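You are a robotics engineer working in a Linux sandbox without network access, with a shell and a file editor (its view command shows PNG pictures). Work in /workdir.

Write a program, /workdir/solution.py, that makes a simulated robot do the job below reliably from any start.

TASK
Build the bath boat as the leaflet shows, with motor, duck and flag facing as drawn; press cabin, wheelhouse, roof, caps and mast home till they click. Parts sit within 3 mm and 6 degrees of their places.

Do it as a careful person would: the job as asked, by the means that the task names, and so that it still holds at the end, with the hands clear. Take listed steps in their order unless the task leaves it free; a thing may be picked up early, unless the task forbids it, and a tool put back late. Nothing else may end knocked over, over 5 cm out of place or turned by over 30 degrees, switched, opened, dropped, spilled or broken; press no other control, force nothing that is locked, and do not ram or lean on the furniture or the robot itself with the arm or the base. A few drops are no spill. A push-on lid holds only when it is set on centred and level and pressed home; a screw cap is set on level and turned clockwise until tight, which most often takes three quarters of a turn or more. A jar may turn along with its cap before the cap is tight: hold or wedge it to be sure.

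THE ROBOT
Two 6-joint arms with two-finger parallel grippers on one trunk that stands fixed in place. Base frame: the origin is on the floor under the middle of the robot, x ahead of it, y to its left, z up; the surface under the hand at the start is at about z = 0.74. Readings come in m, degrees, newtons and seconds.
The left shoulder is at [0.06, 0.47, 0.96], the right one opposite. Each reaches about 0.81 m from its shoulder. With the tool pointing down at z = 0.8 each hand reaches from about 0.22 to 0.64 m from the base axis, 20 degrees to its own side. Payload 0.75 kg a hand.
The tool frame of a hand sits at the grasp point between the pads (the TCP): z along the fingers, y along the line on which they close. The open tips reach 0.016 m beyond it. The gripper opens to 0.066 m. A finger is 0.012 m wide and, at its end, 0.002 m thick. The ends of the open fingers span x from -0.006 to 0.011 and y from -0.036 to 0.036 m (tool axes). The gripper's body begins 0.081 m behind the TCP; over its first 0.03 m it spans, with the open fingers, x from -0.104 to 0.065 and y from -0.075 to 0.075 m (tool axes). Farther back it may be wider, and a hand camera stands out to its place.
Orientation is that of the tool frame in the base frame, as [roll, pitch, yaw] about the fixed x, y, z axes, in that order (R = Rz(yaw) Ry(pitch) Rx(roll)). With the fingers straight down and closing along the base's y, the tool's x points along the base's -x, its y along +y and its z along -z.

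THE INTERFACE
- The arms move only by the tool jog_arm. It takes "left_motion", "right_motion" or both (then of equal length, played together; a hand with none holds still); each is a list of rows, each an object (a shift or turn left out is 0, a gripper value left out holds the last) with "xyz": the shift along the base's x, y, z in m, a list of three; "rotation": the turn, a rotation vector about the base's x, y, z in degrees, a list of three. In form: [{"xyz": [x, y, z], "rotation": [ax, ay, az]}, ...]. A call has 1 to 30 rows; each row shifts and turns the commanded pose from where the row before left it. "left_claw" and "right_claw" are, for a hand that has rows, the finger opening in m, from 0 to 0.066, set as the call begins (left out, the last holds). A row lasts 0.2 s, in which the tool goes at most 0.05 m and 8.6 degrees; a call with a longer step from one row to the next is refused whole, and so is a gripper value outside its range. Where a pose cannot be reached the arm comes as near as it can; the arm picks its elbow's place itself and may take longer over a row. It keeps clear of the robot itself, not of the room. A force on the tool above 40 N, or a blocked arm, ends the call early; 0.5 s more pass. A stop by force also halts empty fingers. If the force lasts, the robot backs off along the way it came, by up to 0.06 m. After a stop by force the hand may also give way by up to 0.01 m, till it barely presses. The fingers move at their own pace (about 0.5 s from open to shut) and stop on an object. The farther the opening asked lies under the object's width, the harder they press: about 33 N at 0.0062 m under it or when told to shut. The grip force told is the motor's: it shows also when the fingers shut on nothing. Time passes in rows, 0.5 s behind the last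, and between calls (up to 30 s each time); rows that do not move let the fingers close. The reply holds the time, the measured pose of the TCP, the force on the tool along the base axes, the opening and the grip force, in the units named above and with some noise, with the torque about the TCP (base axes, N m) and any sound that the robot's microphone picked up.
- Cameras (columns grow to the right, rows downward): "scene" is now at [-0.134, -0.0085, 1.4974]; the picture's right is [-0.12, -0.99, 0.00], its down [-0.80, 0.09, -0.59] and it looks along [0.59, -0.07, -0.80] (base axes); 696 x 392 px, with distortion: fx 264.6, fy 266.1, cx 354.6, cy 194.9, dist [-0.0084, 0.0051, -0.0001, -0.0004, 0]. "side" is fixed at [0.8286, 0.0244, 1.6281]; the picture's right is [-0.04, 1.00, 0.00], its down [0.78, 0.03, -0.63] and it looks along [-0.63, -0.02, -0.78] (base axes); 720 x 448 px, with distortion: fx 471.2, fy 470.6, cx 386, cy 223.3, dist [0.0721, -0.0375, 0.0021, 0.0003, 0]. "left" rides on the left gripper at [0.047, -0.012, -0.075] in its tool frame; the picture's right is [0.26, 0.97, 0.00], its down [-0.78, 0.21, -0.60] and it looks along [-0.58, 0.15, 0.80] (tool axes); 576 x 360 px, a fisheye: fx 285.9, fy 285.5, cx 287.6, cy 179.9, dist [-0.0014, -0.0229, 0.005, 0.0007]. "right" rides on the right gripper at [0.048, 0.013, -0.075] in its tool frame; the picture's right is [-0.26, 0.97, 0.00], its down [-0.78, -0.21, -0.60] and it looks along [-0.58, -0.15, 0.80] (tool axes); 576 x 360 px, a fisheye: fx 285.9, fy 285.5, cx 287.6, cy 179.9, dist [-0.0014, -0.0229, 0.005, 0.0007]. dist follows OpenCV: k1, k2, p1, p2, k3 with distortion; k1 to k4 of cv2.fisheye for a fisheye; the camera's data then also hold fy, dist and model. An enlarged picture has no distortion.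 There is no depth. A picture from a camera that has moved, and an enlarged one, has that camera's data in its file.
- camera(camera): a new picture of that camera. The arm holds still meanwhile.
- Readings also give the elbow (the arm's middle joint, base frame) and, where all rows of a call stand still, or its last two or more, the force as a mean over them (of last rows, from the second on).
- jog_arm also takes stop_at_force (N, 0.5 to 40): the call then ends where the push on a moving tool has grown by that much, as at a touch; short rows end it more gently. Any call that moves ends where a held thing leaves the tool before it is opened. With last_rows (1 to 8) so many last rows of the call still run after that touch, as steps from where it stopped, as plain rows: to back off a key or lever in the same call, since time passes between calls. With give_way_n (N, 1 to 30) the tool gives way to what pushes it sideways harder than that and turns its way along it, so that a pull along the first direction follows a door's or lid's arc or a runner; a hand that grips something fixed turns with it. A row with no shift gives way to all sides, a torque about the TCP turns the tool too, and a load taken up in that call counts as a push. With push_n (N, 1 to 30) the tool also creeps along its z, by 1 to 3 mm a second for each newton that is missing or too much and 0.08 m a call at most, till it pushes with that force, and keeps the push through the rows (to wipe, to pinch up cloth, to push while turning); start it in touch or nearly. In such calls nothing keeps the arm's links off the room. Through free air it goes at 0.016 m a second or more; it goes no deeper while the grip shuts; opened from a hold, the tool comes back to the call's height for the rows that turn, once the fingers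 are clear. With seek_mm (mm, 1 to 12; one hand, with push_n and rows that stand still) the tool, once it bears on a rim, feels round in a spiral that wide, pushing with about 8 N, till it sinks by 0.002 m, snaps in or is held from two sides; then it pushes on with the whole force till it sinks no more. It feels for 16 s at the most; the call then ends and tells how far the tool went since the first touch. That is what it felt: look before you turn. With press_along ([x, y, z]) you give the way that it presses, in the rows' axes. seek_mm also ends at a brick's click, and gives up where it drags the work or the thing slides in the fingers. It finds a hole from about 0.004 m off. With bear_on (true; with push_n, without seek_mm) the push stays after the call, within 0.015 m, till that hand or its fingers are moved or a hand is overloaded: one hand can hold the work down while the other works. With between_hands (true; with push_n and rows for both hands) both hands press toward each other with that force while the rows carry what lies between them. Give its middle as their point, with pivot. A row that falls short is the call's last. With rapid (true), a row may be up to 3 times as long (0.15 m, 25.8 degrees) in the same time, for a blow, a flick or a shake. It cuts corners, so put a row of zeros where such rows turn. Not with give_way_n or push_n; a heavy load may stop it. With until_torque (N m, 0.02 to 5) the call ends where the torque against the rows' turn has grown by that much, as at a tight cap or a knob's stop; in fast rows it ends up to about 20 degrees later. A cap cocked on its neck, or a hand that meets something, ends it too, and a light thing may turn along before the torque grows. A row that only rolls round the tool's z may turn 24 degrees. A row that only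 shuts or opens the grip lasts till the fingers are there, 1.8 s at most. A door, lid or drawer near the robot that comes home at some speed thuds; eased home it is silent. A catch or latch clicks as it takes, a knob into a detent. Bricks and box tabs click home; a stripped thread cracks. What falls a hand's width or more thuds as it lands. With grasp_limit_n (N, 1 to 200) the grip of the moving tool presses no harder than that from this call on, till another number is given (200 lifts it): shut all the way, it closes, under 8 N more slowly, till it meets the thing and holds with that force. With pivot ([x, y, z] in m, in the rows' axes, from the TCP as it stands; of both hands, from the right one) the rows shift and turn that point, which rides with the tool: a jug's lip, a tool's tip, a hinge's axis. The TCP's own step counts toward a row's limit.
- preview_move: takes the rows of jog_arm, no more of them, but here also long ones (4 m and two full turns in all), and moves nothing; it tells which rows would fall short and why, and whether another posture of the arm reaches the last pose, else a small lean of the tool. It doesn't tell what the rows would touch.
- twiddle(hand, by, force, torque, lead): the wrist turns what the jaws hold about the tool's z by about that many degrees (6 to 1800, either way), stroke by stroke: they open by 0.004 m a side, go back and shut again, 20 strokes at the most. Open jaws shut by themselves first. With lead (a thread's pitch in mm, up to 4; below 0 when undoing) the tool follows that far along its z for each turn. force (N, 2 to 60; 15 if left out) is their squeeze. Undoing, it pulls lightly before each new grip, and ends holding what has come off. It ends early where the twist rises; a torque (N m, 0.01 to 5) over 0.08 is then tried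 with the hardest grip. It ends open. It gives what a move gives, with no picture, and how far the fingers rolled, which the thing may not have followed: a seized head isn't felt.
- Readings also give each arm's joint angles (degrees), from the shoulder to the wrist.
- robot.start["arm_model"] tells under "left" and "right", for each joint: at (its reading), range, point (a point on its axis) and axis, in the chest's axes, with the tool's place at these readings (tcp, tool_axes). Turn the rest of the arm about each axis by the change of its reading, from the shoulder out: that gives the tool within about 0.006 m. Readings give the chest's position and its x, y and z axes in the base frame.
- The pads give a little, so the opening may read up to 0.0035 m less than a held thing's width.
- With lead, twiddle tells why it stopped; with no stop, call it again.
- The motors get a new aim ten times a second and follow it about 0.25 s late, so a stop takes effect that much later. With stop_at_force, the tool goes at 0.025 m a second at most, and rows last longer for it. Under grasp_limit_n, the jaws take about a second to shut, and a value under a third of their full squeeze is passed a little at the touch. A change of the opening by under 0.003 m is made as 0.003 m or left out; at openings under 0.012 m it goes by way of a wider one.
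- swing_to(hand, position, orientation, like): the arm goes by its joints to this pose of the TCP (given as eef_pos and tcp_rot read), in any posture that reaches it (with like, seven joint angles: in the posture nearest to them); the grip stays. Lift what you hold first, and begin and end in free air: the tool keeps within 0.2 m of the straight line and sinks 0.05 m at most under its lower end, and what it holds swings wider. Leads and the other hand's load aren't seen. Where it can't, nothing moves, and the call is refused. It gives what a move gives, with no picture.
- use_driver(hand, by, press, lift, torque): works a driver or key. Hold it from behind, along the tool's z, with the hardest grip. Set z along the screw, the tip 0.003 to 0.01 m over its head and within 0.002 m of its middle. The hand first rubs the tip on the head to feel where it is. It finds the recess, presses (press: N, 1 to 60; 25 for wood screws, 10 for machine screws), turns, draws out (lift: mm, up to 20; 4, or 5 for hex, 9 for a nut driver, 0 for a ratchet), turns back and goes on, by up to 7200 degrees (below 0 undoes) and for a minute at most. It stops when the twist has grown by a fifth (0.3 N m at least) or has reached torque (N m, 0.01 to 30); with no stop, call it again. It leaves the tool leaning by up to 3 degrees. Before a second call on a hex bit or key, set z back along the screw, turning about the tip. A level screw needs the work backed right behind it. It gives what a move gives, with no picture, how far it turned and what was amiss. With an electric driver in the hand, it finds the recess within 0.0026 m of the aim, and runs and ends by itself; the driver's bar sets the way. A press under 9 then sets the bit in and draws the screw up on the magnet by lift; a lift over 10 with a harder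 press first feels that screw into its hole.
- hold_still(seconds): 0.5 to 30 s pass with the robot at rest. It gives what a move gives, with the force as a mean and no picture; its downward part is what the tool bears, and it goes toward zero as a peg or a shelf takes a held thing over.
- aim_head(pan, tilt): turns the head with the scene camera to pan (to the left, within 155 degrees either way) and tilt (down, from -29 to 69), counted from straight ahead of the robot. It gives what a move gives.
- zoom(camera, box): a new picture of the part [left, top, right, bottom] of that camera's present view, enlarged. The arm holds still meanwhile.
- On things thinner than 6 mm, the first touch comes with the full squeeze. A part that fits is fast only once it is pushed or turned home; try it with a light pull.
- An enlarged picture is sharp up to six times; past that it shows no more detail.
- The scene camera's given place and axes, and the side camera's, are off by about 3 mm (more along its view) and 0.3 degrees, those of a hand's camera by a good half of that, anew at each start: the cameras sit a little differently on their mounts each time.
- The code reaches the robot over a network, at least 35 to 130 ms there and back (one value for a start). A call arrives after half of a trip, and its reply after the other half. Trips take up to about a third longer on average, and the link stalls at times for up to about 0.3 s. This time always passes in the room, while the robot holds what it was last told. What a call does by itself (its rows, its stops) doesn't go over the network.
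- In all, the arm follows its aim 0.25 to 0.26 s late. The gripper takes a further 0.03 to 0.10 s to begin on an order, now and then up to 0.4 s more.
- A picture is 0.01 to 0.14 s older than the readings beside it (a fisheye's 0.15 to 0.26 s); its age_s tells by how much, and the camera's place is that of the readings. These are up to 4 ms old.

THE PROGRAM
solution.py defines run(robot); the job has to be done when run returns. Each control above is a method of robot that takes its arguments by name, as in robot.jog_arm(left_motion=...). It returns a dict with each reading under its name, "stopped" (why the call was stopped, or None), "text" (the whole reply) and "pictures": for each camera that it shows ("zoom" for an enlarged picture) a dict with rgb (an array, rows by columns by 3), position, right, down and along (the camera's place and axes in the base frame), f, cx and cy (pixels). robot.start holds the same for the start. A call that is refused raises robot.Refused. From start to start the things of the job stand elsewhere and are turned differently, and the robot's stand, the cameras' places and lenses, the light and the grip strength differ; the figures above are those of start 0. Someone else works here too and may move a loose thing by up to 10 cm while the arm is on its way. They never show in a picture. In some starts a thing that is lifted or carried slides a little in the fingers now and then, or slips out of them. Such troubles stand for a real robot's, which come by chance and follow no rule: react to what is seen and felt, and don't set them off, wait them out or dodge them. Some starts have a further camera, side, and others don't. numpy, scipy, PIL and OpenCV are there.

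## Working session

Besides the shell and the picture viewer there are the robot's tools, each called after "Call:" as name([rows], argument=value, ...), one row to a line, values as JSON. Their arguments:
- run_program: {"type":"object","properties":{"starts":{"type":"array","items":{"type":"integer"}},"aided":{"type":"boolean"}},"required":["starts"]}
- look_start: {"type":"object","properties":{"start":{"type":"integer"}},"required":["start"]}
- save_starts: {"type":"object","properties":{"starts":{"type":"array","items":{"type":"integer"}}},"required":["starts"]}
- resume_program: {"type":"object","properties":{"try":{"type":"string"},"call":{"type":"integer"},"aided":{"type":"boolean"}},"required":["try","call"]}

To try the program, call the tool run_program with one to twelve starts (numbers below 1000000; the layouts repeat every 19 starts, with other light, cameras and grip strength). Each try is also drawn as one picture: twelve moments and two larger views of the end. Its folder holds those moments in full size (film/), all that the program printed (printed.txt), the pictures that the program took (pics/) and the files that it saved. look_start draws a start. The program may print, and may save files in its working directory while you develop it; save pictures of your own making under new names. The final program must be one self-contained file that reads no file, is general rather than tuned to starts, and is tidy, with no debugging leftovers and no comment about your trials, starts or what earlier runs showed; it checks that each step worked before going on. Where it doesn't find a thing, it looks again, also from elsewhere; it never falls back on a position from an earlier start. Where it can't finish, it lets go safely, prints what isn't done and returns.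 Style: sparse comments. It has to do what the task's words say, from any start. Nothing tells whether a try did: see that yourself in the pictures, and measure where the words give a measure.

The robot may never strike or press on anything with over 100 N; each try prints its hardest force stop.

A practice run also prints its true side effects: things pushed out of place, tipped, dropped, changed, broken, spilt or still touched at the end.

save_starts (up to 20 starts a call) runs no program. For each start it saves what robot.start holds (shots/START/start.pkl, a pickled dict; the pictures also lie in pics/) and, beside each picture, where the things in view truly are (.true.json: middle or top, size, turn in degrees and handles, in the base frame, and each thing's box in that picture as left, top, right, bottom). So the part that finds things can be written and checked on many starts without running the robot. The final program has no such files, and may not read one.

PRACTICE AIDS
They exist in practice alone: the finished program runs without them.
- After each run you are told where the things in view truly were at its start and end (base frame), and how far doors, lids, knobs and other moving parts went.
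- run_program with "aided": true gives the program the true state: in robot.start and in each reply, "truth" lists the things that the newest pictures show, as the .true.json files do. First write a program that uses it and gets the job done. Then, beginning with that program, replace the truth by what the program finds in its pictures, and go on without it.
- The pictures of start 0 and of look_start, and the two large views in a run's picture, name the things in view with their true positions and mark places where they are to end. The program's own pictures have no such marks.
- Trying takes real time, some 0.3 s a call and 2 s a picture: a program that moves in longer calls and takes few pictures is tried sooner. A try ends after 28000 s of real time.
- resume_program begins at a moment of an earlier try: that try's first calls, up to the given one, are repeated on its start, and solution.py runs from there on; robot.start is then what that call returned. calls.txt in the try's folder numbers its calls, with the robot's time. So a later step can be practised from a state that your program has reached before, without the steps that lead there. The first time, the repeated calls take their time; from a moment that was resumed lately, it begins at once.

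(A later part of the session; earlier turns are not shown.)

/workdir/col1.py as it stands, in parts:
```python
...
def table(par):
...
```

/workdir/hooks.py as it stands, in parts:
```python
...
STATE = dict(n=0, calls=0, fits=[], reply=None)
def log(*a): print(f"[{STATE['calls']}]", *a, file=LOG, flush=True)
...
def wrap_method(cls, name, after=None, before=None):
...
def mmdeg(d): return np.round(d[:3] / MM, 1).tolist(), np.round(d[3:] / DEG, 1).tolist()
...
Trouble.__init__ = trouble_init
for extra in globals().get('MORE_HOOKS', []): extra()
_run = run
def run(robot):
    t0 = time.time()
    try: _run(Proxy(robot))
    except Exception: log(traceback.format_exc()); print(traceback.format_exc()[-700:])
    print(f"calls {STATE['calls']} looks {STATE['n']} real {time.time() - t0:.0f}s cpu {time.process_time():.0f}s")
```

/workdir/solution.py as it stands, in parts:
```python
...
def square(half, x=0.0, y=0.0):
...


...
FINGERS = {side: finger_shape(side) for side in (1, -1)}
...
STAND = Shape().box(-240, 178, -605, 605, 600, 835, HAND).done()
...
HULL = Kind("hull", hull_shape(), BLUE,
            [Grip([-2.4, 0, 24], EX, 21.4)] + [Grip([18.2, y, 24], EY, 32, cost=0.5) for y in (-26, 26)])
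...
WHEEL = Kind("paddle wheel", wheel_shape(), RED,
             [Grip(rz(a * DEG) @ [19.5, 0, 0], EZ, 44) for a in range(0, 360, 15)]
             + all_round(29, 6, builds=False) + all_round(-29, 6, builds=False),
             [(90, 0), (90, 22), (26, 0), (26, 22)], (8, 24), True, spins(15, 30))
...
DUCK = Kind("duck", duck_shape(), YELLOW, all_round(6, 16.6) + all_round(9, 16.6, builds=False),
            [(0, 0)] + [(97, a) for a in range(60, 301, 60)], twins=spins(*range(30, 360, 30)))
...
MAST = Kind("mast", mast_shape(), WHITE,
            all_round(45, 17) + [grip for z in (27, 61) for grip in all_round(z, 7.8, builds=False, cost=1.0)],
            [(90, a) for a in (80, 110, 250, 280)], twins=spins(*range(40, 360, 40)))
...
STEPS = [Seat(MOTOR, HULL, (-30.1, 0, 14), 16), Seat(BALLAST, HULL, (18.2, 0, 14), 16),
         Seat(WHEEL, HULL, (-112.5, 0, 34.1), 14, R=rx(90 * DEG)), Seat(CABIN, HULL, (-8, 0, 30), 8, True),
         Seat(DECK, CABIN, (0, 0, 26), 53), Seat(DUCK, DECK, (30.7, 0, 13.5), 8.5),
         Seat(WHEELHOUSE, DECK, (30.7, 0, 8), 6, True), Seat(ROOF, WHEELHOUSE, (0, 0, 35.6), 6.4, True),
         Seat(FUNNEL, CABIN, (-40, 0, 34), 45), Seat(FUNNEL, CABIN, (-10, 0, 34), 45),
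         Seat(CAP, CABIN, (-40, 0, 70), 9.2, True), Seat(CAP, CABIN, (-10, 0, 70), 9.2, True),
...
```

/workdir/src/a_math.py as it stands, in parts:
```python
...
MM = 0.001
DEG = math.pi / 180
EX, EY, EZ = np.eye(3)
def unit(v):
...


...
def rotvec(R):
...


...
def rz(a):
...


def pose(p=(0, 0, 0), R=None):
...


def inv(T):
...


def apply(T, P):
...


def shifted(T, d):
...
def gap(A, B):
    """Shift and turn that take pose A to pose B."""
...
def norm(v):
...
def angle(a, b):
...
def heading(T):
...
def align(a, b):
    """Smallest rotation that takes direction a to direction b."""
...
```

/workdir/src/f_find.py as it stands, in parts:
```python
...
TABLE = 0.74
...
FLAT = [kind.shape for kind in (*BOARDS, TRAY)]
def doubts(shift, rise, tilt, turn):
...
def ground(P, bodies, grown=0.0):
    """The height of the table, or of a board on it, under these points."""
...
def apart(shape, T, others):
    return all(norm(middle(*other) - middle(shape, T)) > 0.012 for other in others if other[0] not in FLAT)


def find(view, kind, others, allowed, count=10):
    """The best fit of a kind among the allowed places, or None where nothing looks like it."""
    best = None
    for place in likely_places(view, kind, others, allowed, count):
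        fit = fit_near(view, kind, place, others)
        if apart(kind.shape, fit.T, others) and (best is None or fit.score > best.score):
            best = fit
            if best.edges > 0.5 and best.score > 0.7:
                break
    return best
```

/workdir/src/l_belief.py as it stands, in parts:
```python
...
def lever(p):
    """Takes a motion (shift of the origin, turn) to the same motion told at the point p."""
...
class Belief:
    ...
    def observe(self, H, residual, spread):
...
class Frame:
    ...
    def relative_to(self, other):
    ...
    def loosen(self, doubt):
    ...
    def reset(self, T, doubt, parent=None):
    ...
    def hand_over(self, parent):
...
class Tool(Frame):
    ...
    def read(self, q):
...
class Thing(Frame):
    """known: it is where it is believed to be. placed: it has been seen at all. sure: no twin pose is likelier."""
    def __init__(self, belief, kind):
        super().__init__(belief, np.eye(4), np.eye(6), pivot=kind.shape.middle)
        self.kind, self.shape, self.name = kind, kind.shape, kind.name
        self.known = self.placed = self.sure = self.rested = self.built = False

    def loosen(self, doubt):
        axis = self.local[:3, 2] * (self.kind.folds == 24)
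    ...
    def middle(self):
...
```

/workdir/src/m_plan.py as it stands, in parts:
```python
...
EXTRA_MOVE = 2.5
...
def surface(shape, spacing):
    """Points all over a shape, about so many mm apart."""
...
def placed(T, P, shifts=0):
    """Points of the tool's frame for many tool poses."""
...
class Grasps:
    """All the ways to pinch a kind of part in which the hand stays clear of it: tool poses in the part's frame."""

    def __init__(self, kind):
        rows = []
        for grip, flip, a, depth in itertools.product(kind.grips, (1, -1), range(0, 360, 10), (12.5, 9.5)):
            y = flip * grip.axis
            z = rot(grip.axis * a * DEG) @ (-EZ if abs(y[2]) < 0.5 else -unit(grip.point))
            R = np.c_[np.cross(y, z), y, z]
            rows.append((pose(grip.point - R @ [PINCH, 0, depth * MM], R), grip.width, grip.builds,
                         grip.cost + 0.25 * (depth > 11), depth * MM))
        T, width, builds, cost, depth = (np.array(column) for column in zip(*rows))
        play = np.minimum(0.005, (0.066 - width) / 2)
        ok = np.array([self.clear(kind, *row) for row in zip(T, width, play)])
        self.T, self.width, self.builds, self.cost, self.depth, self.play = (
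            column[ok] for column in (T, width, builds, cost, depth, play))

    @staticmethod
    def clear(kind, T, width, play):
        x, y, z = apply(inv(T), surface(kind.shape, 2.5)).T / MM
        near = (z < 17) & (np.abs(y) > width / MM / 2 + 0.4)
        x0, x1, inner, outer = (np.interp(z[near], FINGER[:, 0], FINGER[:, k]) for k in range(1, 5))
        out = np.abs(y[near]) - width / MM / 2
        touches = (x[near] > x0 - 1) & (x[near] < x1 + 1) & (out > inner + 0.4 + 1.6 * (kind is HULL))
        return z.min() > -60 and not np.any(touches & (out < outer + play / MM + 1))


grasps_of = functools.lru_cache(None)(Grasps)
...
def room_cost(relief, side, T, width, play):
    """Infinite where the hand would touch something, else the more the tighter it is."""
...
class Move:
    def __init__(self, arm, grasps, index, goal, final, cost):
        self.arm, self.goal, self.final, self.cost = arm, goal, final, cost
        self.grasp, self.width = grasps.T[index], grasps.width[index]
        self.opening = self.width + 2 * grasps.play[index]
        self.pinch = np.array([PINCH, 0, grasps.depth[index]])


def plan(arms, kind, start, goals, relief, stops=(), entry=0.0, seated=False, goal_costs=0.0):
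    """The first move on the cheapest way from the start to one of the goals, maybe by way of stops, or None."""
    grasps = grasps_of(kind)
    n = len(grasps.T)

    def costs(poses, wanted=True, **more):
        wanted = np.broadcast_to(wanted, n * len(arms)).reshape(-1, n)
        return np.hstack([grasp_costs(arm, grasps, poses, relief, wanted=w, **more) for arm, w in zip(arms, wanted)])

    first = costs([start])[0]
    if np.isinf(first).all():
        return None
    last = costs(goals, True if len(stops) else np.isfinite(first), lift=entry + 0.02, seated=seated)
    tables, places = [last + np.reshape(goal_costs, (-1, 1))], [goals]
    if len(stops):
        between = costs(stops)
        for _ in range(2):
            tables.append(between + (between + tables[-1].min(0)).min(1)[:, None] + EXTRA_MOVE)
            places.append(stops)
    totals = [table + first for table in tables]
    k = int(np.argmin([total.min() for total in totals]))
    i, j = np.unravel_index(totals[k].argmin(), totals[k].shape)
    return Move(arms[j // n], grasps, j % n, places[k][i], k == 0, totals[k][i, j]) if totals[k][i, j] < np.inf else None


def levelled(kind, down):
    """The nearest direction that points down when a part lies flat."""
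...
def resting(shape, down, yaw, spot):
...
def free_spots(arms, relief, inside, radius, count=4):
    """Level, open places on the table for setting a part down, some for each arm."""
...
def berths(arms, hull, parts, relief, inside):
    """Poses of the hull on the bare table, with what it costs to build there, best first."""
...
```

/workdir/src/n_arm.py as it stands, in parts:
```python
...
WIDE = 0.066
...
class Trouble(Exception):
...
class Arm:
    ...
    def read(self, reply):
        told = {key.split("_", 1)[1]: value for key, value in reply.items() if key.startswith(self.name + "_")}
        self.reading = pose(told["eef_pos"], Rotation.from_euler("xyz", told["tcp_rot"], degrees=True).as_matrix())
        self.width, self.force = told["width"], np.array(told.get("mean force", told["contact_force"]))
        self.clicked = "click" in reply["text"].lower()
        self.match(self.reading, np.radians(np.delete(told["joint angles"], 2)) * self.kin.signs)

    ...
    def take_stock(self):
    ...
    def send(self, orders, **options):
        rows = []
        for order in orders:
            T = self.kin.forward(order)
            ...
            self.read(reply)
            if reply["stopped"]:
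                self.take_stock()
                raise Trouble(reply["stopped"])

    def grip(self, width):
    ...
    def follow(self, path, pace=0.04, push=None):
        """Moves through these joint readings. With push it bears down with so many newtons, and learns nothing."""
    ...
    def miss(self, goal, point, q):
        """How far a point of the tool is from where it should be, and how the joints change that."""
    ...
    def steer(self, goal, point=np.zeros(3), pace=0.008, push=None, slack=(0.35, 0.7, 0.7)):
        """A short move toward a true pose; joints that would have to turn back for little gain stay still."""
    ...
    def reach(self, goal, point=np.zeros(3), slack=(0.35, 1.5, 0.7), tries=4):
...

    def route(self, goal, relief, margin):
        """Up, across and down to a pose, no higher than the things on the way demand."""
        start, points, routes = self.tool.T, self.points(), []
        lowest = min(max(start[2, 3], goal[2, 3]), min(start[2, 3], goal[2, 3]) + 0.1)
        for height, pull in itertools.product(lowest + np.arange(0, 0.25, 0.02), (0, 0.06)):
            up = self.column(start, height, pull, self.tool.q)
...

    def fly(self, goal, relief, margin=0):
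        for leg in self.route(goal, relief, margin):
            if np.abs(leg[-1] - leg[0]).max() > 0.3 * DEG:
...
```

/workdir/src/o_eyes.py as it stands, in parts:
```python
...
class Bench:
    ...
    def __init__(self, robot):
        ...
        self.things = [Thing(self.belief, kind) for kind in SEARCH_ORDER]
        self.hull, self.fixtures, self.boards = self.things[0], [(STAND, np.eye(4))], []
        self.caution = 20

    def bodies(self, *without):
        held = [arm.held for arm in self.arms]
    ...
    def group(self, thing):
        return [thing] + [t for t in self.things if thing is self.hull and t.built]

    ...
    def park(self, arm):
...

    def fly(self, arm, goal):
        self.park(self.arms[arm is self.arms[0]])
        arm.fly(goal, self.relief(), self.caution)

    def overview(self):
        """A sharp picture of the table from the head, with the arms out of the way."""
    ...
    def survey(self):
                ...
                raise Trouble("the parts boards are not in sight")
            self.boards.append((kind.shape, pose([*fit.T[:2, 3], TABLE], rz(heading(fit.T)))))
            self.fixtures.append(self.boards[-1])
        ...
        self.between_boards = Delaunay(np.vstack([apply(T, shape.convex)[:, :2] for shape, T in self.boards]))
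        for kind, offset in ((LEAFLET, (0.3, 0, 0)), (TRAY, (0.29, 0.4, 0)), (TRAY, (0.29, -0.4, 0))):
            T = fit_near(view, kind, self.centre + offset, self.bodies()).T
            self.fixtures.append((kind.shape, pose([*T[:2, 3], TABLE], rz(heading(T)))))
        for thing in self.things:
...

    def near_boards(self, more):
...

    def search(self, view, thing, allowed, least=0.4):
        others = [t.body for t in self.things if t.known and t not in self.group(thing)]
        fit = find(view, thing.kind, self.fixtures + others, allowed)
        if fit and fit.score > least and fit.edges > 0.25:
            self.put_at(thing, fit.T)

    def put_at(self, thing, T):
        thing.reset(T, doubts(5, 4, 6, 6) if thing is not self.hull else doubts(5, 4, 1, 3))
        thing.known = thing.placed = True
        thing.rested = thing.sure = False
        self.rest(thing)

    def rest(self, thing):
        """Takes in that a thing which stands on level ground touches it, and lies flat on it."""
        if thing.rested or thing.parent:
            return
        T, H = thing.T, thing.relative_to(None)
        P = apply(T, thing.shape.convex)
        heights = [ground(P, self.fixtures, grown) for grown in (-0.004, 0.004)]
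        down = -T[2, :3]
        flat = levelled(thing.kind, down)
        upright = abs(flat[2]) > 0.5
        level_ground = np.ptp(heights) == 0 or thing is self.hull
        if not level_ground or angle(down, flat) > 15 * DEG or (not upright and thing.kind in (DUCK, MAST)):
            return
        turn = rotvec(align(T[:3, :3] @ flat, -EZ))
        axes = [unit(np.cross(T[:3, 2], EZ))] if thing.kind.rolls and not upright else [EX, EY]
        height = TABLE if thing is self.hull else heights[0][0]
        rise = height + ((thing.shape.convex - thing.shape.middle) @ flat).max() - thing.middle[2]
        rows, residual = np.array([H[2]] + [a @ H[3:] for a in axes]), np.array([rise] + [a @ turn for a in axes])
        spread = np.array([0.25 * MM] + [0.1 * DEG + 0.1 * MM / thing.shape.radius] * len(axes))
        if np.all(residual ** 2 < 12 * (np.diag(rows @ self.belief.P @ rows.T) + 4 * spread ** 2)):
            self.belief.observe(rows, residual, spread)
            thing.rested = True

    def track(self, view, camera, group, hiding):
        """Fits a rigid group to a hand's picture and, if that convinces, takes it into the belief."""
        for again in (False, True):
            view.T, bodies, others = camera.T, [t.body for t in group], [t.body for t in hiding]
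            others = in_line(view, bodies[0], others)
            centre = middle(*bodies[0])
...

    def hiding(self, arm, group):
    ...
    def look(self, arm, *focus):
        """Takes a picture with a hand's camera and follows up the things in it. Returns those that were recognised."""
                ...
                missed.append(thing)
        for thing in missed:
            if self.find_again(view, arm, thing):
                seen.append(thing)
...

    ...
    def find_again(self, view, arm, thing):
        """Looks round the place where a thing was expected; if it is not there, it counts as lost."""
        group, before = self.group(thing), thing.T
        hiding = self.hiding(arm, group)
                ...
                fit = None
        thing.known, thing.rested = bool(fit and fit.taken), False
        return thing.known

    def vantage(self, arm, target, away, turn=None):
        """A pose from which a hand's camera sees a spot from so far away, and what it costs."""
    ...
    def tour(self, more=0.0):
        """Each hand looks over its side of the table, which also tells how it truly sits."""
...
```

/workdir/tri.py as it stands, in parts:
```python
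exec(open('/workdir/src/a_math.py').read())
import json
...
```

View /tmp/a.png

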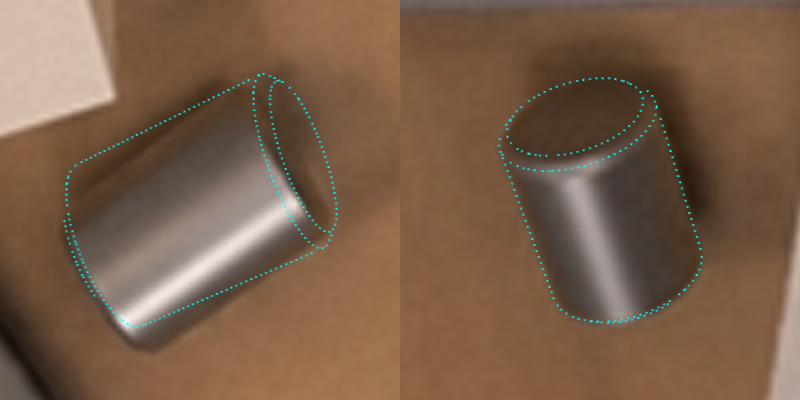

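```bash
cd /workdir; python - <<'EOF'
p='/workdir/src/f_find.py';s=open(p).read()
s=s.replace('''    return all(norm(middle(*other) - middle(shape, T)) > 0.012 for other in others if other[0] not in FLAT)
''','''    centre, thinnest = middle(shape, T), (shape.high - shape.low).min()
    return all(norm(middle(s, S) - centre) > 0.012
               and np.linalg.norm(apply(S, surface(s, 6)) - centre, axis=1).min() > min(0.35 * thinnest, 0.008)
               for s, S in others if s.radius < 0.14 and s not in FINGERS.values())
''')
s=s.replace('''def find(view, kind, others, allowed, count=10):''','''def find(view, kind, others, allowed, count=10, wrong=()):''')
s=s.replace('''        if apart(kind.shape, fit.T, others) and (best is None or fit.score > best.score):''','''        fresh = all(norm(middle(kind.shape, fit.T) - spot) > 0.012 for spot in wrong)
        if fresh and apart(kind.shape, fit.T, others) and (best is None or fit.score > best.score):''')
open(p,'w').write(s)

p='/workdir/src/l_belief.py';s=open(p).read()
s=s.replace('''self.rested = self.built = False
''','''self.rested = self.built = False
        self.hunch, self.wrong = None, []
''')
open(p,'w').write(s)

p='/workdir/src/o_eyes.py';s=open(p).read()
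s=s.replace('''        self.hull, self.fixtures, self.boards = self.things[0], [(STAND, np.eye(4))], []
        self.caution = 20
''','''        self.hull, self.furniture, self.boards = self.things[0], [(STAND, np.eye(4))], []
        self.caution = 20

    @property
    def fixtures(self):
        return self.furniture + [board.body for board in self.boards]
''')
a=s.index('            self.boards.append((kind.shape');b=s.index('        for kind, offset in')
s=s[:a]+'''            self.boards.append(Thing(self.belief, kind))
            self.boards[-1].reset(pose([*fit.T[:2, 3], TABLE], rz(heading(fit.T))), doubts(4, 0.1, 0.02, 1))
        self.centre = np.mean([board.T[:3, 3] for board in self.boards], 0)
        self.between_boards = Delaunay(np.vstack([apply(board.T, board.shape.convex)[:, :2] for board in self.boards]))
'''+s[b:]
s=s.replace('''            self.fixtures.append((kind.shape, pose([*T[:2, 3]''','''            self.furniture.append((kind.shape, pose([*T[:2, 3]''')
a=s.index('    def search(self');b=s.index('    def track(self')
s=s[:a]+'''    def search(self, view, thing, allowed, least=0.4):
        others = [t.body for t in self.things if t.known and not t.parent and t is not thing]
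        others += [finger.body for arm in self.arms for finger in arm.fingers]
        fit = find(view, thing.kind, self.fixtures + others, allowed, wrong=thing.wrong)
        if fit and fit.score > least and fit.edges > 0.25:
            self.put_at(thing, fit.T)
        elif fit and fit.score > (thing.hunch[0] if thing.hunch else 0.25):
            thing.hunch = fit.score, fit.T

    def put_at(self, thing, T):
        thing.reset(T, doubts(5, 4, 6, 6) if thing is not self.hull else doubts(5, 4, 1, 3))
        thing.known = thing.placed = True
        thing.rested = thing.sure = False
        thing.hunch = None
        self.rest(thing)

    def rest(self, thing):
        """Takes in that a loose thing touches the ground, and lies flat on it where it can."""
        if thing.rested or thing.parent:
            return
        T, H, P = thing.T, thing.relative_to(None), self.belief.P
        points = apply(T, thing.shape.convex)
        unsure = max(math.sqrt(b.relative_to(thing)[k] @ P @ b.relative_to(thing)[k]) for k in (0, 1)
                     for b in [min(self.boards, key=lambda b: norm(b.middle - thing.middle))]) if self.boards else 0
        heights = np.array([ground(points, self.fixtures, sign * (0.001 + unsure)) for sign in (-1, 1)])
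        flat = levelled(thing.kind, -T[2, :3])
        upright = abs(flat[2]) > 0.5
        axes = np.array([unit(np.cross(T[:3, 2], EZ))] if thing.kind.rolls and not upright else [EX, EY])
        turn = axes @ rotvec(align(T[:3, :3] @ flat, -EZ))
        wobble = math.sqrt(np.diag(axes @ H[3:] @ P @ H[3:].T @ axes.T).max())
        even = np.ptp(heights) == 0 or thing is self.hull
        lies_flat = norm(turn) < 15 * DEG if even else norm(turn) < 2.5 * DEG and wobble < 1.2 * DEG
        if lies_flat and (upright or thing.kind not in (DUCK, MAST)):
            height = TABLE if thing is self.hull else heights.max()
            rise = height + ((thing.shape.convex - thing.shape.middle) @ flat).max() - thing.middle[2]
            rows, residual = np.vstack([H[2], axes @ H[3:]]), np.r_[rise, turn]
            spread = np.array([0.25 * MM] + [0.1 * DEG + 0.1 * MM / thing.shape.radius] * len(axes))
        elif even or (wobble < 2 * DEG and norm(turn) > 4 * DEG):
            k = points[:, 2].argmin()
            if np.ptp(heights[:, k]) > 0 and points[k, 2] > TABLE + 0.004:
                return
            rows = (lever(points[k] - thing.middle) @ H)[2:3]
            residual, spread = np.array([heights[0, k] - points[k, 2]]), np.array([0.5 * MM + wobble * thing.shape.radius / 2])
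        else:
            return
        if np.all(residual ** 2 < 12 * (np.diag(rows @ P @ rows.T) + 4 * spread ** 2)):
            self.belief.observe(rows, residual, spread)
            thing.rested = len(rows) > 1 or wobble < DEG

'''+s[b:]
s=s.replace('''        for thing in missed:
''','''        for board in self.boards if seen and self.caution else ():
            if norm(board.middle - eye) < 0.35:
                self.track(view, arm.camera, [board], self.hiding(arm, []))
        for thing in seen:
            self.rest(thing)
        for thing in missed:
''')
s=s.replace('''        thing.known, thing.rested = bool(fit and fit.taken), False
''','''        thing.known, thing.rested = bool(fit and fit.taken), False
        if not thing.known and not thing.sure:
            thing.wrong.append(thing.middle)
''')
s=s.replace('group, before = self.group(thing), thing.T','group = self.group(thing)')
s+='''
    def locate(self, *wanted):
        """Looks for lost things from the head and, if one of the wanted is still missing, with the hands."""
        lost = [t for t in self.things if not t.known]
        if any(t in wanted or t not in self.given_up for t in lost):
            view = self.overview()
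            for thing in lost:
                self.search(view, thing, self.near_boards(0.1))
        if not all(t.known for t in wanted):
            self.tour(0.1)
        for thing in lost:
            if not thing.known and thing.hunch:
                self.put_at(thing, thing.hunch[1])
        self.given_up = [t for t in lost if not t.known]
        for thing in wanted:
            if not thing.known:
                thing.wrong = []
                raise Trouble(f"the {thing.name} is not in sight")
'''
s=s.replace('''        self.caution = 20

''','''        self.caution, self.given_up = 20, []

''',1)
open(p,'w').write(s)

p='/workdir/src/m_plan.py';s=open(p).read()
s=s.replace('''    @staticmethod
    def clear(''','''    def with_one_more(self, like, T):
        more = copy.copy(self)
        for name, column in vars(self).items():
            setattr(more, name, np.concatenate([column, [T if name == "T" else column[like]]]))
        return more

    @staticmethod
    def clear(''')
s=s.replace('''        self.arm, self.goal, self.final, self.cost = arm, goal, final, cost
''','''        self.arm, self.index, self.goal, self.final, self.cost = arm, index, goal, final, cost
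''')
s=s.replace('''seated=False, goal_costs=0.0):
    """The first move on the cheapest way from the start to one of the goals, maybe by way of stops, or None."""
    grasps = grasps_of(kind)
    n = len(grasps.T)
''','''seated=False, goal_costs=0.0, hold=None, shunned=()):
    """The first move on the cheapest way from the start to one of the goals, maybe by way of stops, or None.

    hold: the move whose grasp is already made. shunned: moves that went wrong."""
    grasps = grasps_of(kind)
    if hold:
        grasps = grasps.with_one_more(hold.index, inv(hold.arm.held.local))
    n = len(grasps.T)
''')
s=s.replace('''    first = costs([start])[0]
    if np.isinf(first).all():
        return None
''','''    if hold:
        first = np.where(np.arange(n * len(arms)) == n * arms.index(hold.arm) + n - 1, 0, np.inf)
    else:
        first = costs([start])[0]
    if np.isinf(first).all():
        return None
    alike = np.zeros((len(arms), n))
    for move in shunned:
        alike[arms.index(move.arm)] += 1.5 * ((grasps.T[:, :3, :3] * move.grasp[:3, :3]).sum((1, 2)) > 2.6)
''')
s=s.replace('''    tables, places = [last + np.reshape(goal_costs, (-1, 1))], [goals]''','''    tables, places = [last + np.reshape(goal_costs, (-1, 1)) + alike.ravel()], [goals]''')
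s=s.replace('''    totals = [table + first for table in tables]''','''    totals = [table + first + (0 if hold else alike.ravel()) for table in tables]''')
s=s.replace('''    return Move(arms[j // n], grasps, j % n, places[k][i], k == 0, totals[k][i, j]) if totals[k][i, j] < np.inf else None
''','''    if np.isinf(totals[k][i, j]):
        return None
    move = Move(arms[j // n], grasps, j % n, places[k][i], k == 0, totals[k][i, j])
    move.index = hold.index if hold else move.index
    return move
''')
open(p,'w').write(s)
p='/workdir/src/a_math.py';s=open(p).read()
s='import copy\n'+s
open(p,'w').write(s)
EOF
cat > src/p_job.py <<'EOF'


# ---------------------------------------------------------------- building

class Builder(Bench):
    def __init__(self, robot):
        super().__init__(robot)
        self.hold, self.shunned = None, []

    def mate(self, seat):
        return next(t for t in self.things if t.kind is seat.mate)

    def misfit(self, part, seat):
        """Shift and turn from the nearest right place to a part, in the mate's axes."""
        goal = min((seat.local @ fit for fit in part.kind.fits), key=lambda T: norm(gap(T, inv(self.mate(seat).T) @ part.T)[3:]))
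        here = inv(self.mate(seat).T) @ part.T
        turn = gap(goal, here)[3:]
        if len(part.kind.fits) >= 24:
            turn = rotvec(align(goal[:3, 2], here[:3, 2]))
        return np.r_[middle(part.shape, here) - middle(part.shape, goal), turn]

    def stops(self, part, seat, relief, all_ways):
        kind, now = part.kind, levelled(part.kind, -part.T[2, :3])
        downs = [] if kind is MAST else [kind.rests[0]]
        if abs(now[2]) < 0.5:
            downs.append(now)
        if all_ways:
            downs += [levelled(kind, down) for down in kind.rests[1:]]
        spots = free_spots(self.arms, relief, self.inside, min(kind.shape.radius, 0.05), 2 if all_ways else 4)
        stops = [resting(kind.shape, down, a * DEG, spot) for spot in spots for a in range(0, 360, 30) for down in downs]
        if kind is MAST:
            stops += [self.mate(seat).T @ seat.local @ pose(R=rz(a * DEG)) for a in range(15, 360, 15)]
        return stops

    def next_move(self, part, seat):
        relief = self.relief(part)
        goals = [self.mate(seat).T @ seat.local @ fit for fit in part.kind.fits]
        best = None
        for effort in range(3):
            stops = self.stops(part, seat, relief, effort == 2) if effort else ()
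            best = plan(self.arms, part.kind, part.T, goals, relief, stops, seat.entry, True, 0.0, self.hold, self.shunned)
            if best and (effort or best.cost < EXTRA_MOVE + 0.5):
                return best
        raise Trouble(f"no way to take the {part.name} to its place")

    def way_in(self, part, move, relief):
        """The direction from which the open fingers can reach a grasp."""
        T = part.T @ move.grasp
        ways = [unit(EZ - T[:3, 1] * T[2, 1]), -T[:3, 2]]
        play = (move.opening - move.width) / 2

        def bumps(way):
            poses = np.array([shifted(T, way * d) for d in (0.006, 0.014, 0.024, 0.036)])
            room = room_cost(relief, move.arm.side, poses, np.full(4, move.width), np.full(4, play))
            return np.isinf(room).sum() + sum(not Grasps.clear(part.kind, inv(part.T) @ P, move.width, play) for P in poses)

        return min(ways, key=bumps)

    def over(self, arm, T, relief, width, least):
        """The pose raised until the hand, opened so wide, is clear of all things."""
        clearance = relief.clearance(placed(T[None], arm.points(width)), 8)[0][0]
        return shifted(T, EZ * max(least, 0.012 - clearance))

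    def check(self, arm, thing, *more):
        if thing not in self.look(arm, thing, *more):
            raise Trouble(f"the {thing.name} is not where it was")

    def pick(self, part, move):
        arm, planned = move.arm, part.T
        way = self.way_in(part, move, self.relief(part))

        def grasp(back):
            return shifted(part.T @ move.grasp, way * back)

        hover = self.over(arm, grasp(0.035), self.relief(), WIDE, 0.005)
        self.fly(arm, hover, 0.015)
        if arm.width < WIDE - 0.002:
            arm.grip(WIDE)
        self.check(arm, part)
        change = gap(planned, part.T)
        if norm(middle(part.shape, planned) - part.middle) > 0.004 or norm(change[3:]) > 6 * DEG:
            return False
        arm.steer(grasp(0.035), move.pinch)
        arm.grip(move.opening)
        arm.steer(grasp(0.022), move.pinch)
        self.look(arm, part)
        if not part.known:
            raise Trouble(f"the {part.name} has moved")
        arm.reach(grasp(0.016), move.pinch, (0.6, 2, 1.2), 3)
        arm.steer(grasp(0.005), move.pinch, 0.005)
        arm.steer(grasp(0.0), move.pinch, 0.003, slack=(0.5, 0.35, 1.2))
        arm.reach(grasp(0.0), move.pinch, (0.8, 0.6, 1.5), 1)
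        arm.grip(0)
        if not -0.0045 < arm.width - move.width < 0.002:
            self.shunned.append(move)
            arm.grip(move.opening)
            arm.steer(shifted(arm.tool.T, way * 0.035))
            part.loosen(doubts(3, 1, 5, 10))
            raise Trouble(f"the fingers missed the {part.name}")
        self.grasped(part, move)
        return True

    def grasped(self, part, move):
        """Takes in that the closed fingers have centred the part and squared it up."""
        arm = move.arm
        part.hand_over(arm.tool)
        part.loosen(np.diag(np.square([0.6 * MM, 2 * MM, 0.6 * MM, 4 * DEG, 2 * DEG, 4 * DEG])))
        centre, axis = apply(move.grasp, move.pinch), move.grasp[:3, 1]
        if part.kind.rolls and abs(axis[2]) < 0.5:
            axis = unit(part.local[1, :3] * [1, 1, 0])
            centre = centre * [0, 0, 1]
        H = np.zeros((3, len(self.belief.P)))
        H[:, part.slot] = np.vstack([lever(apply(part.local, centre) - apply(part.local, part.pivot))[1], np.eye(6)[[3, 5]]])
        turn = rotvec(align(part.local[:3, :3] @ axis, EY))
        self.belief.observe(H, np.r_[-apply(part.local, centre)[1], turn[[0, 2]]], [0.3 * MM, DEG, DEG])
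        arm.held, self.hold = part, move
        part.rested = part.built = False

    def lift(self, arm, height):
        start = arm.tool.T
        for up in np.linspace(0.006, height, math.ceil(height / 0.025) + 1):
            arm.steer(shifted(start, up * EZ), pace=0.004 if up < 0.01 else 0.008, slack=(0.5, 1.5, 1.5))

    def see_held(self, arm, *more):
        part = arm.held
        part.loosen(doubts(0.4, 0.4, 1, 1))
        seen = self.look(arm, part, *more)
        if part not in seen:
            part.loosen(doubts(3, 3, 10, 10))
            seen = self.look(arm, part, *more)
        return seen

    def put(self, part, move, seat):
        """Sets the held part down at the move's goal, on the boat or on the table."""
        arm = move.arm
        on_boat = seat and norm((self.mate(seat).T @ seat.local)[:3, 3] - move.goal[:3, 3]) < 0.04
        mate = self.mate(seat) if on_boat else None
        local = inv(mate.T) @ move.goal if mate else move.goal
        entry = seat.entry if mate else 0.0
        lead = part.shape.middle - local[2, :3] * ((part.shape.convex - part.shape.middle) @ -local[2, :3]).max() * (part.kind is not WHEEL)

        def goal():
            return mate.T @ local if mate else local

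        def aim(height):
            return shifted(goal(), goal()[:3, :3] @ local[2, :3] * height) @ inv(part.local), apply(part.local, lead)

        def height():
            return (apply(part.T, lead) - apply(goal(), lead))[2]

        self.fly(arm, aim(entry + 0.028)[0], 0.012)
        watch = [self.hull, mate] if mate else []
        for above in (0.028, 0.012, 0.004) if mate else (0.028, 0.01):
            if above < 0.02:
                arm.steer(*aim(entry + above + 0.003))
                arm.reach(*aim(entry + above), tries=2)
            seen = self.see_held(arm, *watch)
            if mate and not self.hull.known:
                raise Trouble("the boat has moved")
            slid = gap(move.grasp, inv(part.local))
            if norm(apply(part.local @ move.grasp, move.pinch) - move.pinch) > 0.003 or norm(slid[3:]) > 10 * DEG:
                raise Trouble(f"the {part.name} has slid in the fingers")
            if norm(goal()[:3, 3] - move.goal[:3, 3]) > 0.012:
                raise Trouble("the boat has shifted")
        arm.reach(*aim(entry + 0.002), tries=3)
        stages = [entry - 0.002] * (entry > 0) + list(np.linspace(entry - 0.002, 0.003, math.ceil(entry / 0.015) + 1)[1:])
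        for stage in stages:
            arm.steer(*aim(stage), 0.0025 if stage > entry - 0.003 else 0.004, push=0)
            if height() > stage + 0.0025:
                break
        clicks = move.final and mate and seat.clicks
        clicked = self.bear_down(arm, aim, height, 32 if clicks else 8, clicks, entry)
        if height() > 0.003 and not clicked:
            self.shunned.append(move)
            self.lift(arm, entry + 0.015)
            self.hull.loosen(doubts(2, 0, 0, 1))
            raise Trouble(f"the {part.name} does not go in")
        self.release(part, move, mate)
        return clicked

    def bear_down(self, arm, aim, height, limit, clicks, entry):
        """Pushes harder step by step until the part is down, or has clicked."""
        force, clicked = 0, arm.clicked
        for _ in range(24):
            before = height()
            if clicked or (before < 0.0003 and not clicks):
                break
            arm.steer(*aim(max(before - 0.005, -0.0012)), 0.002, push=force)
            clicked = arm.clicked
            if before - height() < 0.0008 or (clicks and before < 0.001):
                if force >= (limit if height() < entry - 0.002 else 6) or (not clicks and height() < 0.0012):
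                    break
                force += 4
        if force:
            arm.follow([arm.tool.q], push=0)
        return clicked

    def release(self, part, move, mate):
        arm = move.arm
        arm.grip(move.opening)
        arm.held = self.hold = None
        if mate:
            self.hull.loosen(doubts(1, 0, 0, 0.5))
        part.hand_over(self.hull if mate else None)
        part.loosen(doubts(1, 1, 2.5, 2) if mate else doubts(1.5, 1, 5, 3))
        self.rest(part)
        move.grasp = inv(part.T) @ arm.tool.T
        way = self.way_in(part, move, self.relief(part))
        start = arm.tool.T
        arm.steer(shifted(start, way * 0.008), move.pinch, 0.004, slack=(0.5, 1.5, 1.5))
        arm.steer(shifted(start, way * 0.03), move.pinch, slack=(0.5, 1.5, 1.5))
        clear = self.over(arm, arm.tool.T, self.relief(), WIDE, 0.0)
        if clear[2, 3] > arm.tool.T[2, 3] + 0.006:
            arm.steer(clear, pace=0.015, slack=(1, 1.5, 1.5))
        arm.grip(WIDE)

    def recover(self):
        """After trouble: the hands go up a little, and what has left one of them counts as lost."""
        for arm in self.arms:
            if arm.held and arm.width < self.hold.width - 0.006:
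                arm.held.hand_over(None)
                arm.held.known = arm.held.placed = False
                arm.held = self.hold = None
            if not arm.parked and arm.stopped:
                arm.follow([arm.tool.q])
                self.lift(arm, 0.02)

    def berth(self):
        """Brings the hull to where both arms can work on it."""
        for _ in range(6):
            try:
                self.locate(self.hull)
                relief = self.relief(self.hull)
                parts = [(t.kind, t.T if t.placed else self.hull.T) for t in self.things]
                poses, costs, stay = berths(self.arms, self.hull.T, parts, relief, self.inside)
                if stay[0] and not self.hold:
                    return
                move = plan(self.arms, HULL, self.hull.T, poses[~stay], relief, (), 0.0, False, costs[~stay], self.hold, self.shunned)
                if not move:
                    return
                if self.hold or self.pick(self.hull, move):
                    self.lift(move.arm, 0.02)
                    self.put(self.hull, move, None)
                    self.check(move.arm, self.hull)
                    return
            except Trouble:
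                self.recover()

    def install(self, seat):
        loose = [t for t in self.things if t.kind is seat.kind and not t.built]
        part = min(loose, key=lambda t: (not t.known, norm(t.middle - self.hull.middle)))
        self.shunned, reason = [], "it does not sit right"
        for _ in range(14):
            try:
                self.locate(part, self.hull)
                move = self.next_move(part, seat)
                if not self.hold:
                    seated = part.parent is self.hull
                    if not self.pick(part, move):
                        continue
                    self.lift(move.arm, seat.entry + 0.012 if seated else 0.02)
                clicked = self.put(part, move, seat)
                self.look(move.arm, part, self.hull, *[self.mate(seat)] * move.final)
                if move.final and self.sits(part, seat) and (clicked or not seat.clicks):
                    part.built = True
                    return
            except Trouble as trouble:
                reason = str(trouble)
                self.recover()
        raise Trouble(f"the {part.name} is not in place: {reason}")

    def sits(self, part, seat):
        off = self.misfit(part, seat)
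        return norm(off[:2]) < 0.0022 and abs(off[2]) < 0.0018 and norm(off[3:]) < 4.5 * DEG

    def build(self):
        self.survey()
        self.tour()
        self.caution = 0
        self.berth()
        for seat in STEPS:
            self.install(seat)

    def finish(self):
        for arm in self.arms:
            self.park(arm)


def run(robot):
    builder = Builder(robot)
    try:
        builder.build()
    except Trouble as trouble:
        print("The boat is not finished:", trouble)
    builder.finish()
EOF
python - <<'EOF'
p='/workdir/src/o_eyes.py';s=open(p).read()
s=s.replace('''    def fly(self, arm, goal):
        self.park(self.arms[arm is self.arms[0]])
        arm.fly(goal, self.relief(), self.caution)
''','''    def fly(self, arm, goal, descent=0.0):
        self.park(self.arms[arm is self.arms[0]])
        arm.fly(goal, self.relief(), self.caution, descent)
''')
s=s.replace('''        return [thing] + [t for t in self.things if thing is self.hull and t.built]''','''        return [thing] + [t for t in self.things if t.parent is thing and t.built]''')
open(p,'w').write(s)
p='/workdir/src/n_arm.py';s=open(p).read()
s=s.replace('''    def route(self, goal, relief, margin):''','''    def route(self, goal, relief, margin, descent):''')
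s=s.replace('''        lowest = min(max(start[2, 3], goal[2, 3]), min(start[2, 3], goal[2, 3]) + 0.1)
''','''        lowest = min(max(start[2, 3], goal[2, 3] + descent), min(start[2, 3], goal[2, 3]) + 0.1)
''')
s=s.replace('''    def fly(self, goal, relief, margin=0):
        for leg in self.route(goal, relief, margin):''','''    def fly(self, goal, relief, margin, descent=0.0):
        for leg in self.route(goal, relief, margin, descent):''')
s=s.replace('''        self.clicked = "click" in reply["text"].lower()
''','''        self.clicked, self.stopped = "click" in reply["text"].lower(), reply.get("stopped")
''')
s=s.replace('''            if reply["stopped"]:
                self.take_stock()
                raise Trouble(reply["stopped"])''','''            if self.stopped:
                self.take_stock()
                raise Trouble(self.stopped)''')
open(p,'w').write(s)
p='/workdir/hooks.py';s=open(p).read()
s=s.replace('''for extra in globals()''','''def after_plan(s, m, part, seat):
    log(f"PLAN {part.name} {m.arm.name} final {m.final} cost {m.cost:.1f} lean {angle((part.T @ m.grasp)[:3, 2], -EZ) / DEG:.0f}->{angle((m.goal @ m.grasp)[:3, 2], -EZ) / DEG:.0f} w{m.width * 1000:.0f} goal", np.round(m.goal[:3, 3], 3).tolist(), 'hold' * bool(s.hold), f't {STATE["reply"]["time_s"] if "time_s" in STATE["reply"] else 0}')
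if 'Builder' in globals():
    wrap_method(Builder, 'next_move', after_plan)
    wrap_method(Builder, 'pick', None, lambda s, p, m: log('PICK', p.name))
    wrap_method(Builder, 'put', lambda s, r, *a: log('PUT done, clicked', r), lambda s, p, m, seat: log('PUT', p.name))
    wrap_method(Builder, 'sits', lambda s, r, p, seat: log('SITS', p.name, r, *mmdeg(s.misfit(p, seat))))
    wrap_method(Builder, 'install', lambda s, r, seat: STATE.setdefault('done', []).append(seat.kind.name))
    def before_bear(s, arm, aim, height, *a): log(f'  bear down from {height() * 1000:.1f}'); STATE['height'] = height
    def after_bear(s, r, arm, aim, height, *a): log(f'  bear down end {height() * 1000:.1f} clicked {r}'); STATE['height'] = None
    wrap_method(Builder, 'bear_down', after_bear, before_bear)
    def after_steer(s, r, goal, point=np.zeros(3), *a, **k):
        if r: log('      miss', *mmdeg(s.miss(goal, point, s.tool.q)[0]), f"h {STATE['height']() * 1000:.1f}" if STATE.get('height') else '')
    wrap_method(Arm, 'steer', after_steer)
    def after_held(s, r, arm, *more): log('    in hand', *mmdeg(gap(inv(s.hold.grasp), arm.held.local)))
    wrap_method(Builder, 'see_held', after_held)
for extra in globals()''')
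s=s.replace('''print(f"calls {STATE['calls']}''','''print(f"done {len(STATE.get('done', []))} calls {STATE['calls']}''')
open(p,'w').write(s)
EOF
cat > mk.sh <<'EOF'
#!/bin/bash
# dev build: pieces, an optional override, hooks
cd /workdir; cat src/*.py $1 hooks.py > solution.py; python -c "import ast;ast.parse(open('solution.py').read())"
EOF
chmod +x mk.sh; echo 'STEPS_ALL=STEPS; LIMIT=4
def build(self):
    self.survey(); self.tour(); self.caution = 0; self.berth()
    for seat in STEPS[:LIMIT]: self.install(seat)
Builder.build=build' > exp/limit.py; ./mk.sh exp/limit.py
```

```text
(no output)
```

Call:
run_program(starts=[0,10], aided=true)

```text
start 0: the program ran to its end; ended at 566 s after 345 calls; force stops 0; side effects: none; picture: runs/010_start0/film.png
truly, at the start (base frame, m): toy boat hull middle [0.431, -0.016, 0.763], turned 97.0 degrees; ballast weight middle [0.375, 0.171, 0.763], turned -109.0 degrees; clockwork motor middle [0.302, 0.204, 0.764], turned -26.0 degrees; paddle wheel middle [0.444, 0.457, 0.772], turned 146.0 degrees; upper deck middle [0.228, 0.321, 0.759], turned -91.0 degrees; duck captain middle [0.43, 0.297, 0.761], turned 144.0 degrees; boat funnel middle [0.369, -0.294, 0.766], turned -28.0 degrees; boat funnel middle [0.406, -0.494, 0.751], turned 168.0 degrees; toy life ring middle [0.248, -0.459, 0.753], turned 162.0 degrees; boat cabin middle [0.311, 0.308, 0.776], turned -81.0 degrees; wheelhouse middle [0.428, 0.199, 0.765], turned -44.0 degrees; wheelhouse roof middle [0.273, -0.228, 0.755], turned 166.0 degrees; funnel cap middle [0.417, -0.202, 0.751], turned -83.0 degrees; funnel cap middle [0.464, -0.303, 0.754], turned 78.0 degrees; flag mast middle [0.361, -0.385, 0.754], turned 106.0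 degrees; boat parts board middle [0.322, 0.273, 0.747], turned -91.0 degrees
truly, at the end (base frame, m): toy boat hull middle [0.291, -0.034, 0.763], turned -90.0 degrees; ballast weight middle [0.29, -0.053, 0.769], turned 64.0 degrees; clockwork motor middle [0.291, -0.004, 0.77], turned -90.0 degrees; paddle wheel middle [0.444, 0.457, 0.772], turned 146.0 degrees; upper deck middle [0.228, 0.321, 0.759], turned -91.0 degrees; duck captain middle [0.43, 0.297, 0.761], turned 144.0 degrees; boat funnel middle [0.369, -0.294, 0.766], turned -28.0 degrees; boat funnel middle [0.406, -0.494, 0.751], turned 168.0 degrees; toy life ring middle [0.248, -0.459, 0.753], turned 162.0 degrees; boat cabin middle [0.311, 0.308, 0.776], turned -81.0 degrees; wheelhouse middle [0.428, 0.199, 0.765], turned -40.0 degrees; wheelhouse roof middle [0.273, -0.228, 0.755], turned 166.0 degrees; funnel cap middle [0.417, -0.202, 0.751], turned -83.0 degrees; funnel cap middle [0.464, -0.303, 0.754], turned 78.0 degrees; flag mast middle [0.361, -0.385, 0.754], turned 106.0 degrees; boat parts board middle [0.322, 0.273, 0.747], turned -91.0 degrees
The boat is not finished: the ballast is not in place: the ballast is not where it was
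done 1 calls 345 looks 63 real 571s cpu 31s

start 10: the program ran to its end; ended at 590 s after 372 calls; force stops 0; side effects: none; picture: runs/010_start10/film.png
truly, at the start (base frame, m): toy boat hull middle [0.464, 0.044, 0.763], turned 115.0 degrees; ballast weight middle [0.471, 0.48, 0.751], turned 4.0 degrees; clockwork motor middle [0.527, 0.336, 0.764], turned -66.0 degrees; paddle wheel middle [0.51, 0.248, 0.775], turned 101.0 degrees; upper deck middle [0.316, 0.364, 0.759], turned -88.0 degrees; duck captain middle [0.447, 0.237, 0.761], turned 141.0 degrees; boat funnel middle [0.347, -0.325, 0.766], turned -1.0 degrees; boat funnel middle [0.515, -0.432, 0.751], turned -179.0 degrees; toy life ring middle [0.444, -0.152, 0.751], turned -177.0 degrees; boat cabin middle [0.389, 0.442, 0.776], turned -105.0 degrees; wheelhouse middle [0.362, 0.239, 0.765], turned 93.0 degrees; wheelhouse roof middle [0.43, -0.408, 0.755], turned 43.0 degrees; funnel cap middle [0.384, -0.232, 0.754], turned 117.0 degrees; funnel cap middle [0.526, -0.279, 0.754], turned -128.0 degrees; flag mast middle [0.404, -0.335, 0.754], turned 17.0 degrees; boat parts board middle [0.412, 0.321, 0.747], turned -88.0 degrees
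truly, at the end (base frame, m): toy boat hull middle [0.334, -0.006, 0.763], turned -91.0 degrees; ballast weight middle [0.333, -0.025, 0.769], turned 66.0 degrees; clockwork motor middle [0.333, 0.024, 0.77], turned -91.0 degrees; paddle wheel middle [0.335, 0.105, 0.774], turned 89.0 degrees; upper deck middle [0.316, 0.364, 0.759], turned -88.0 degrees; duck captain middle [0.447, 0.237, 0.761], turned 141.0 degrees; boat funnel middle [0.347, -0.325, 0.766], turned -1.0 degrees; boat funnel middle [0.515, -0.432, 0.751], turned -179.0 degrees; toy life ring middle [0.444, -0.152, 0.751], turned -177.0 degrees; boat cabin middle [0.389, 0.442, 0.776], turned -105.0 degrees; wheelhouse middle [0.361, 0.239, 0.765], turned 113.0 degrees; wheelhouse roof middle [0.43, -0.408, 0.755], turned 43.0 degrees; funnel cap middle [0.384, -0.232, 0.754], turned 117.0 degrees; funnel cap middle [0.526, -0.279, 0.754], turned -128.0 degrees; flag mast middle [0.404, -0.335, 0.754], turned 17.0 degrees; boat parts board middle [0.412, 0.321, 0.747], turned -88.0 degrees
The boat is not finished: the cabin is not in place: the cabin is not where it was
done 3 calls 372 looks 61 real 593s cpu 60s
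```

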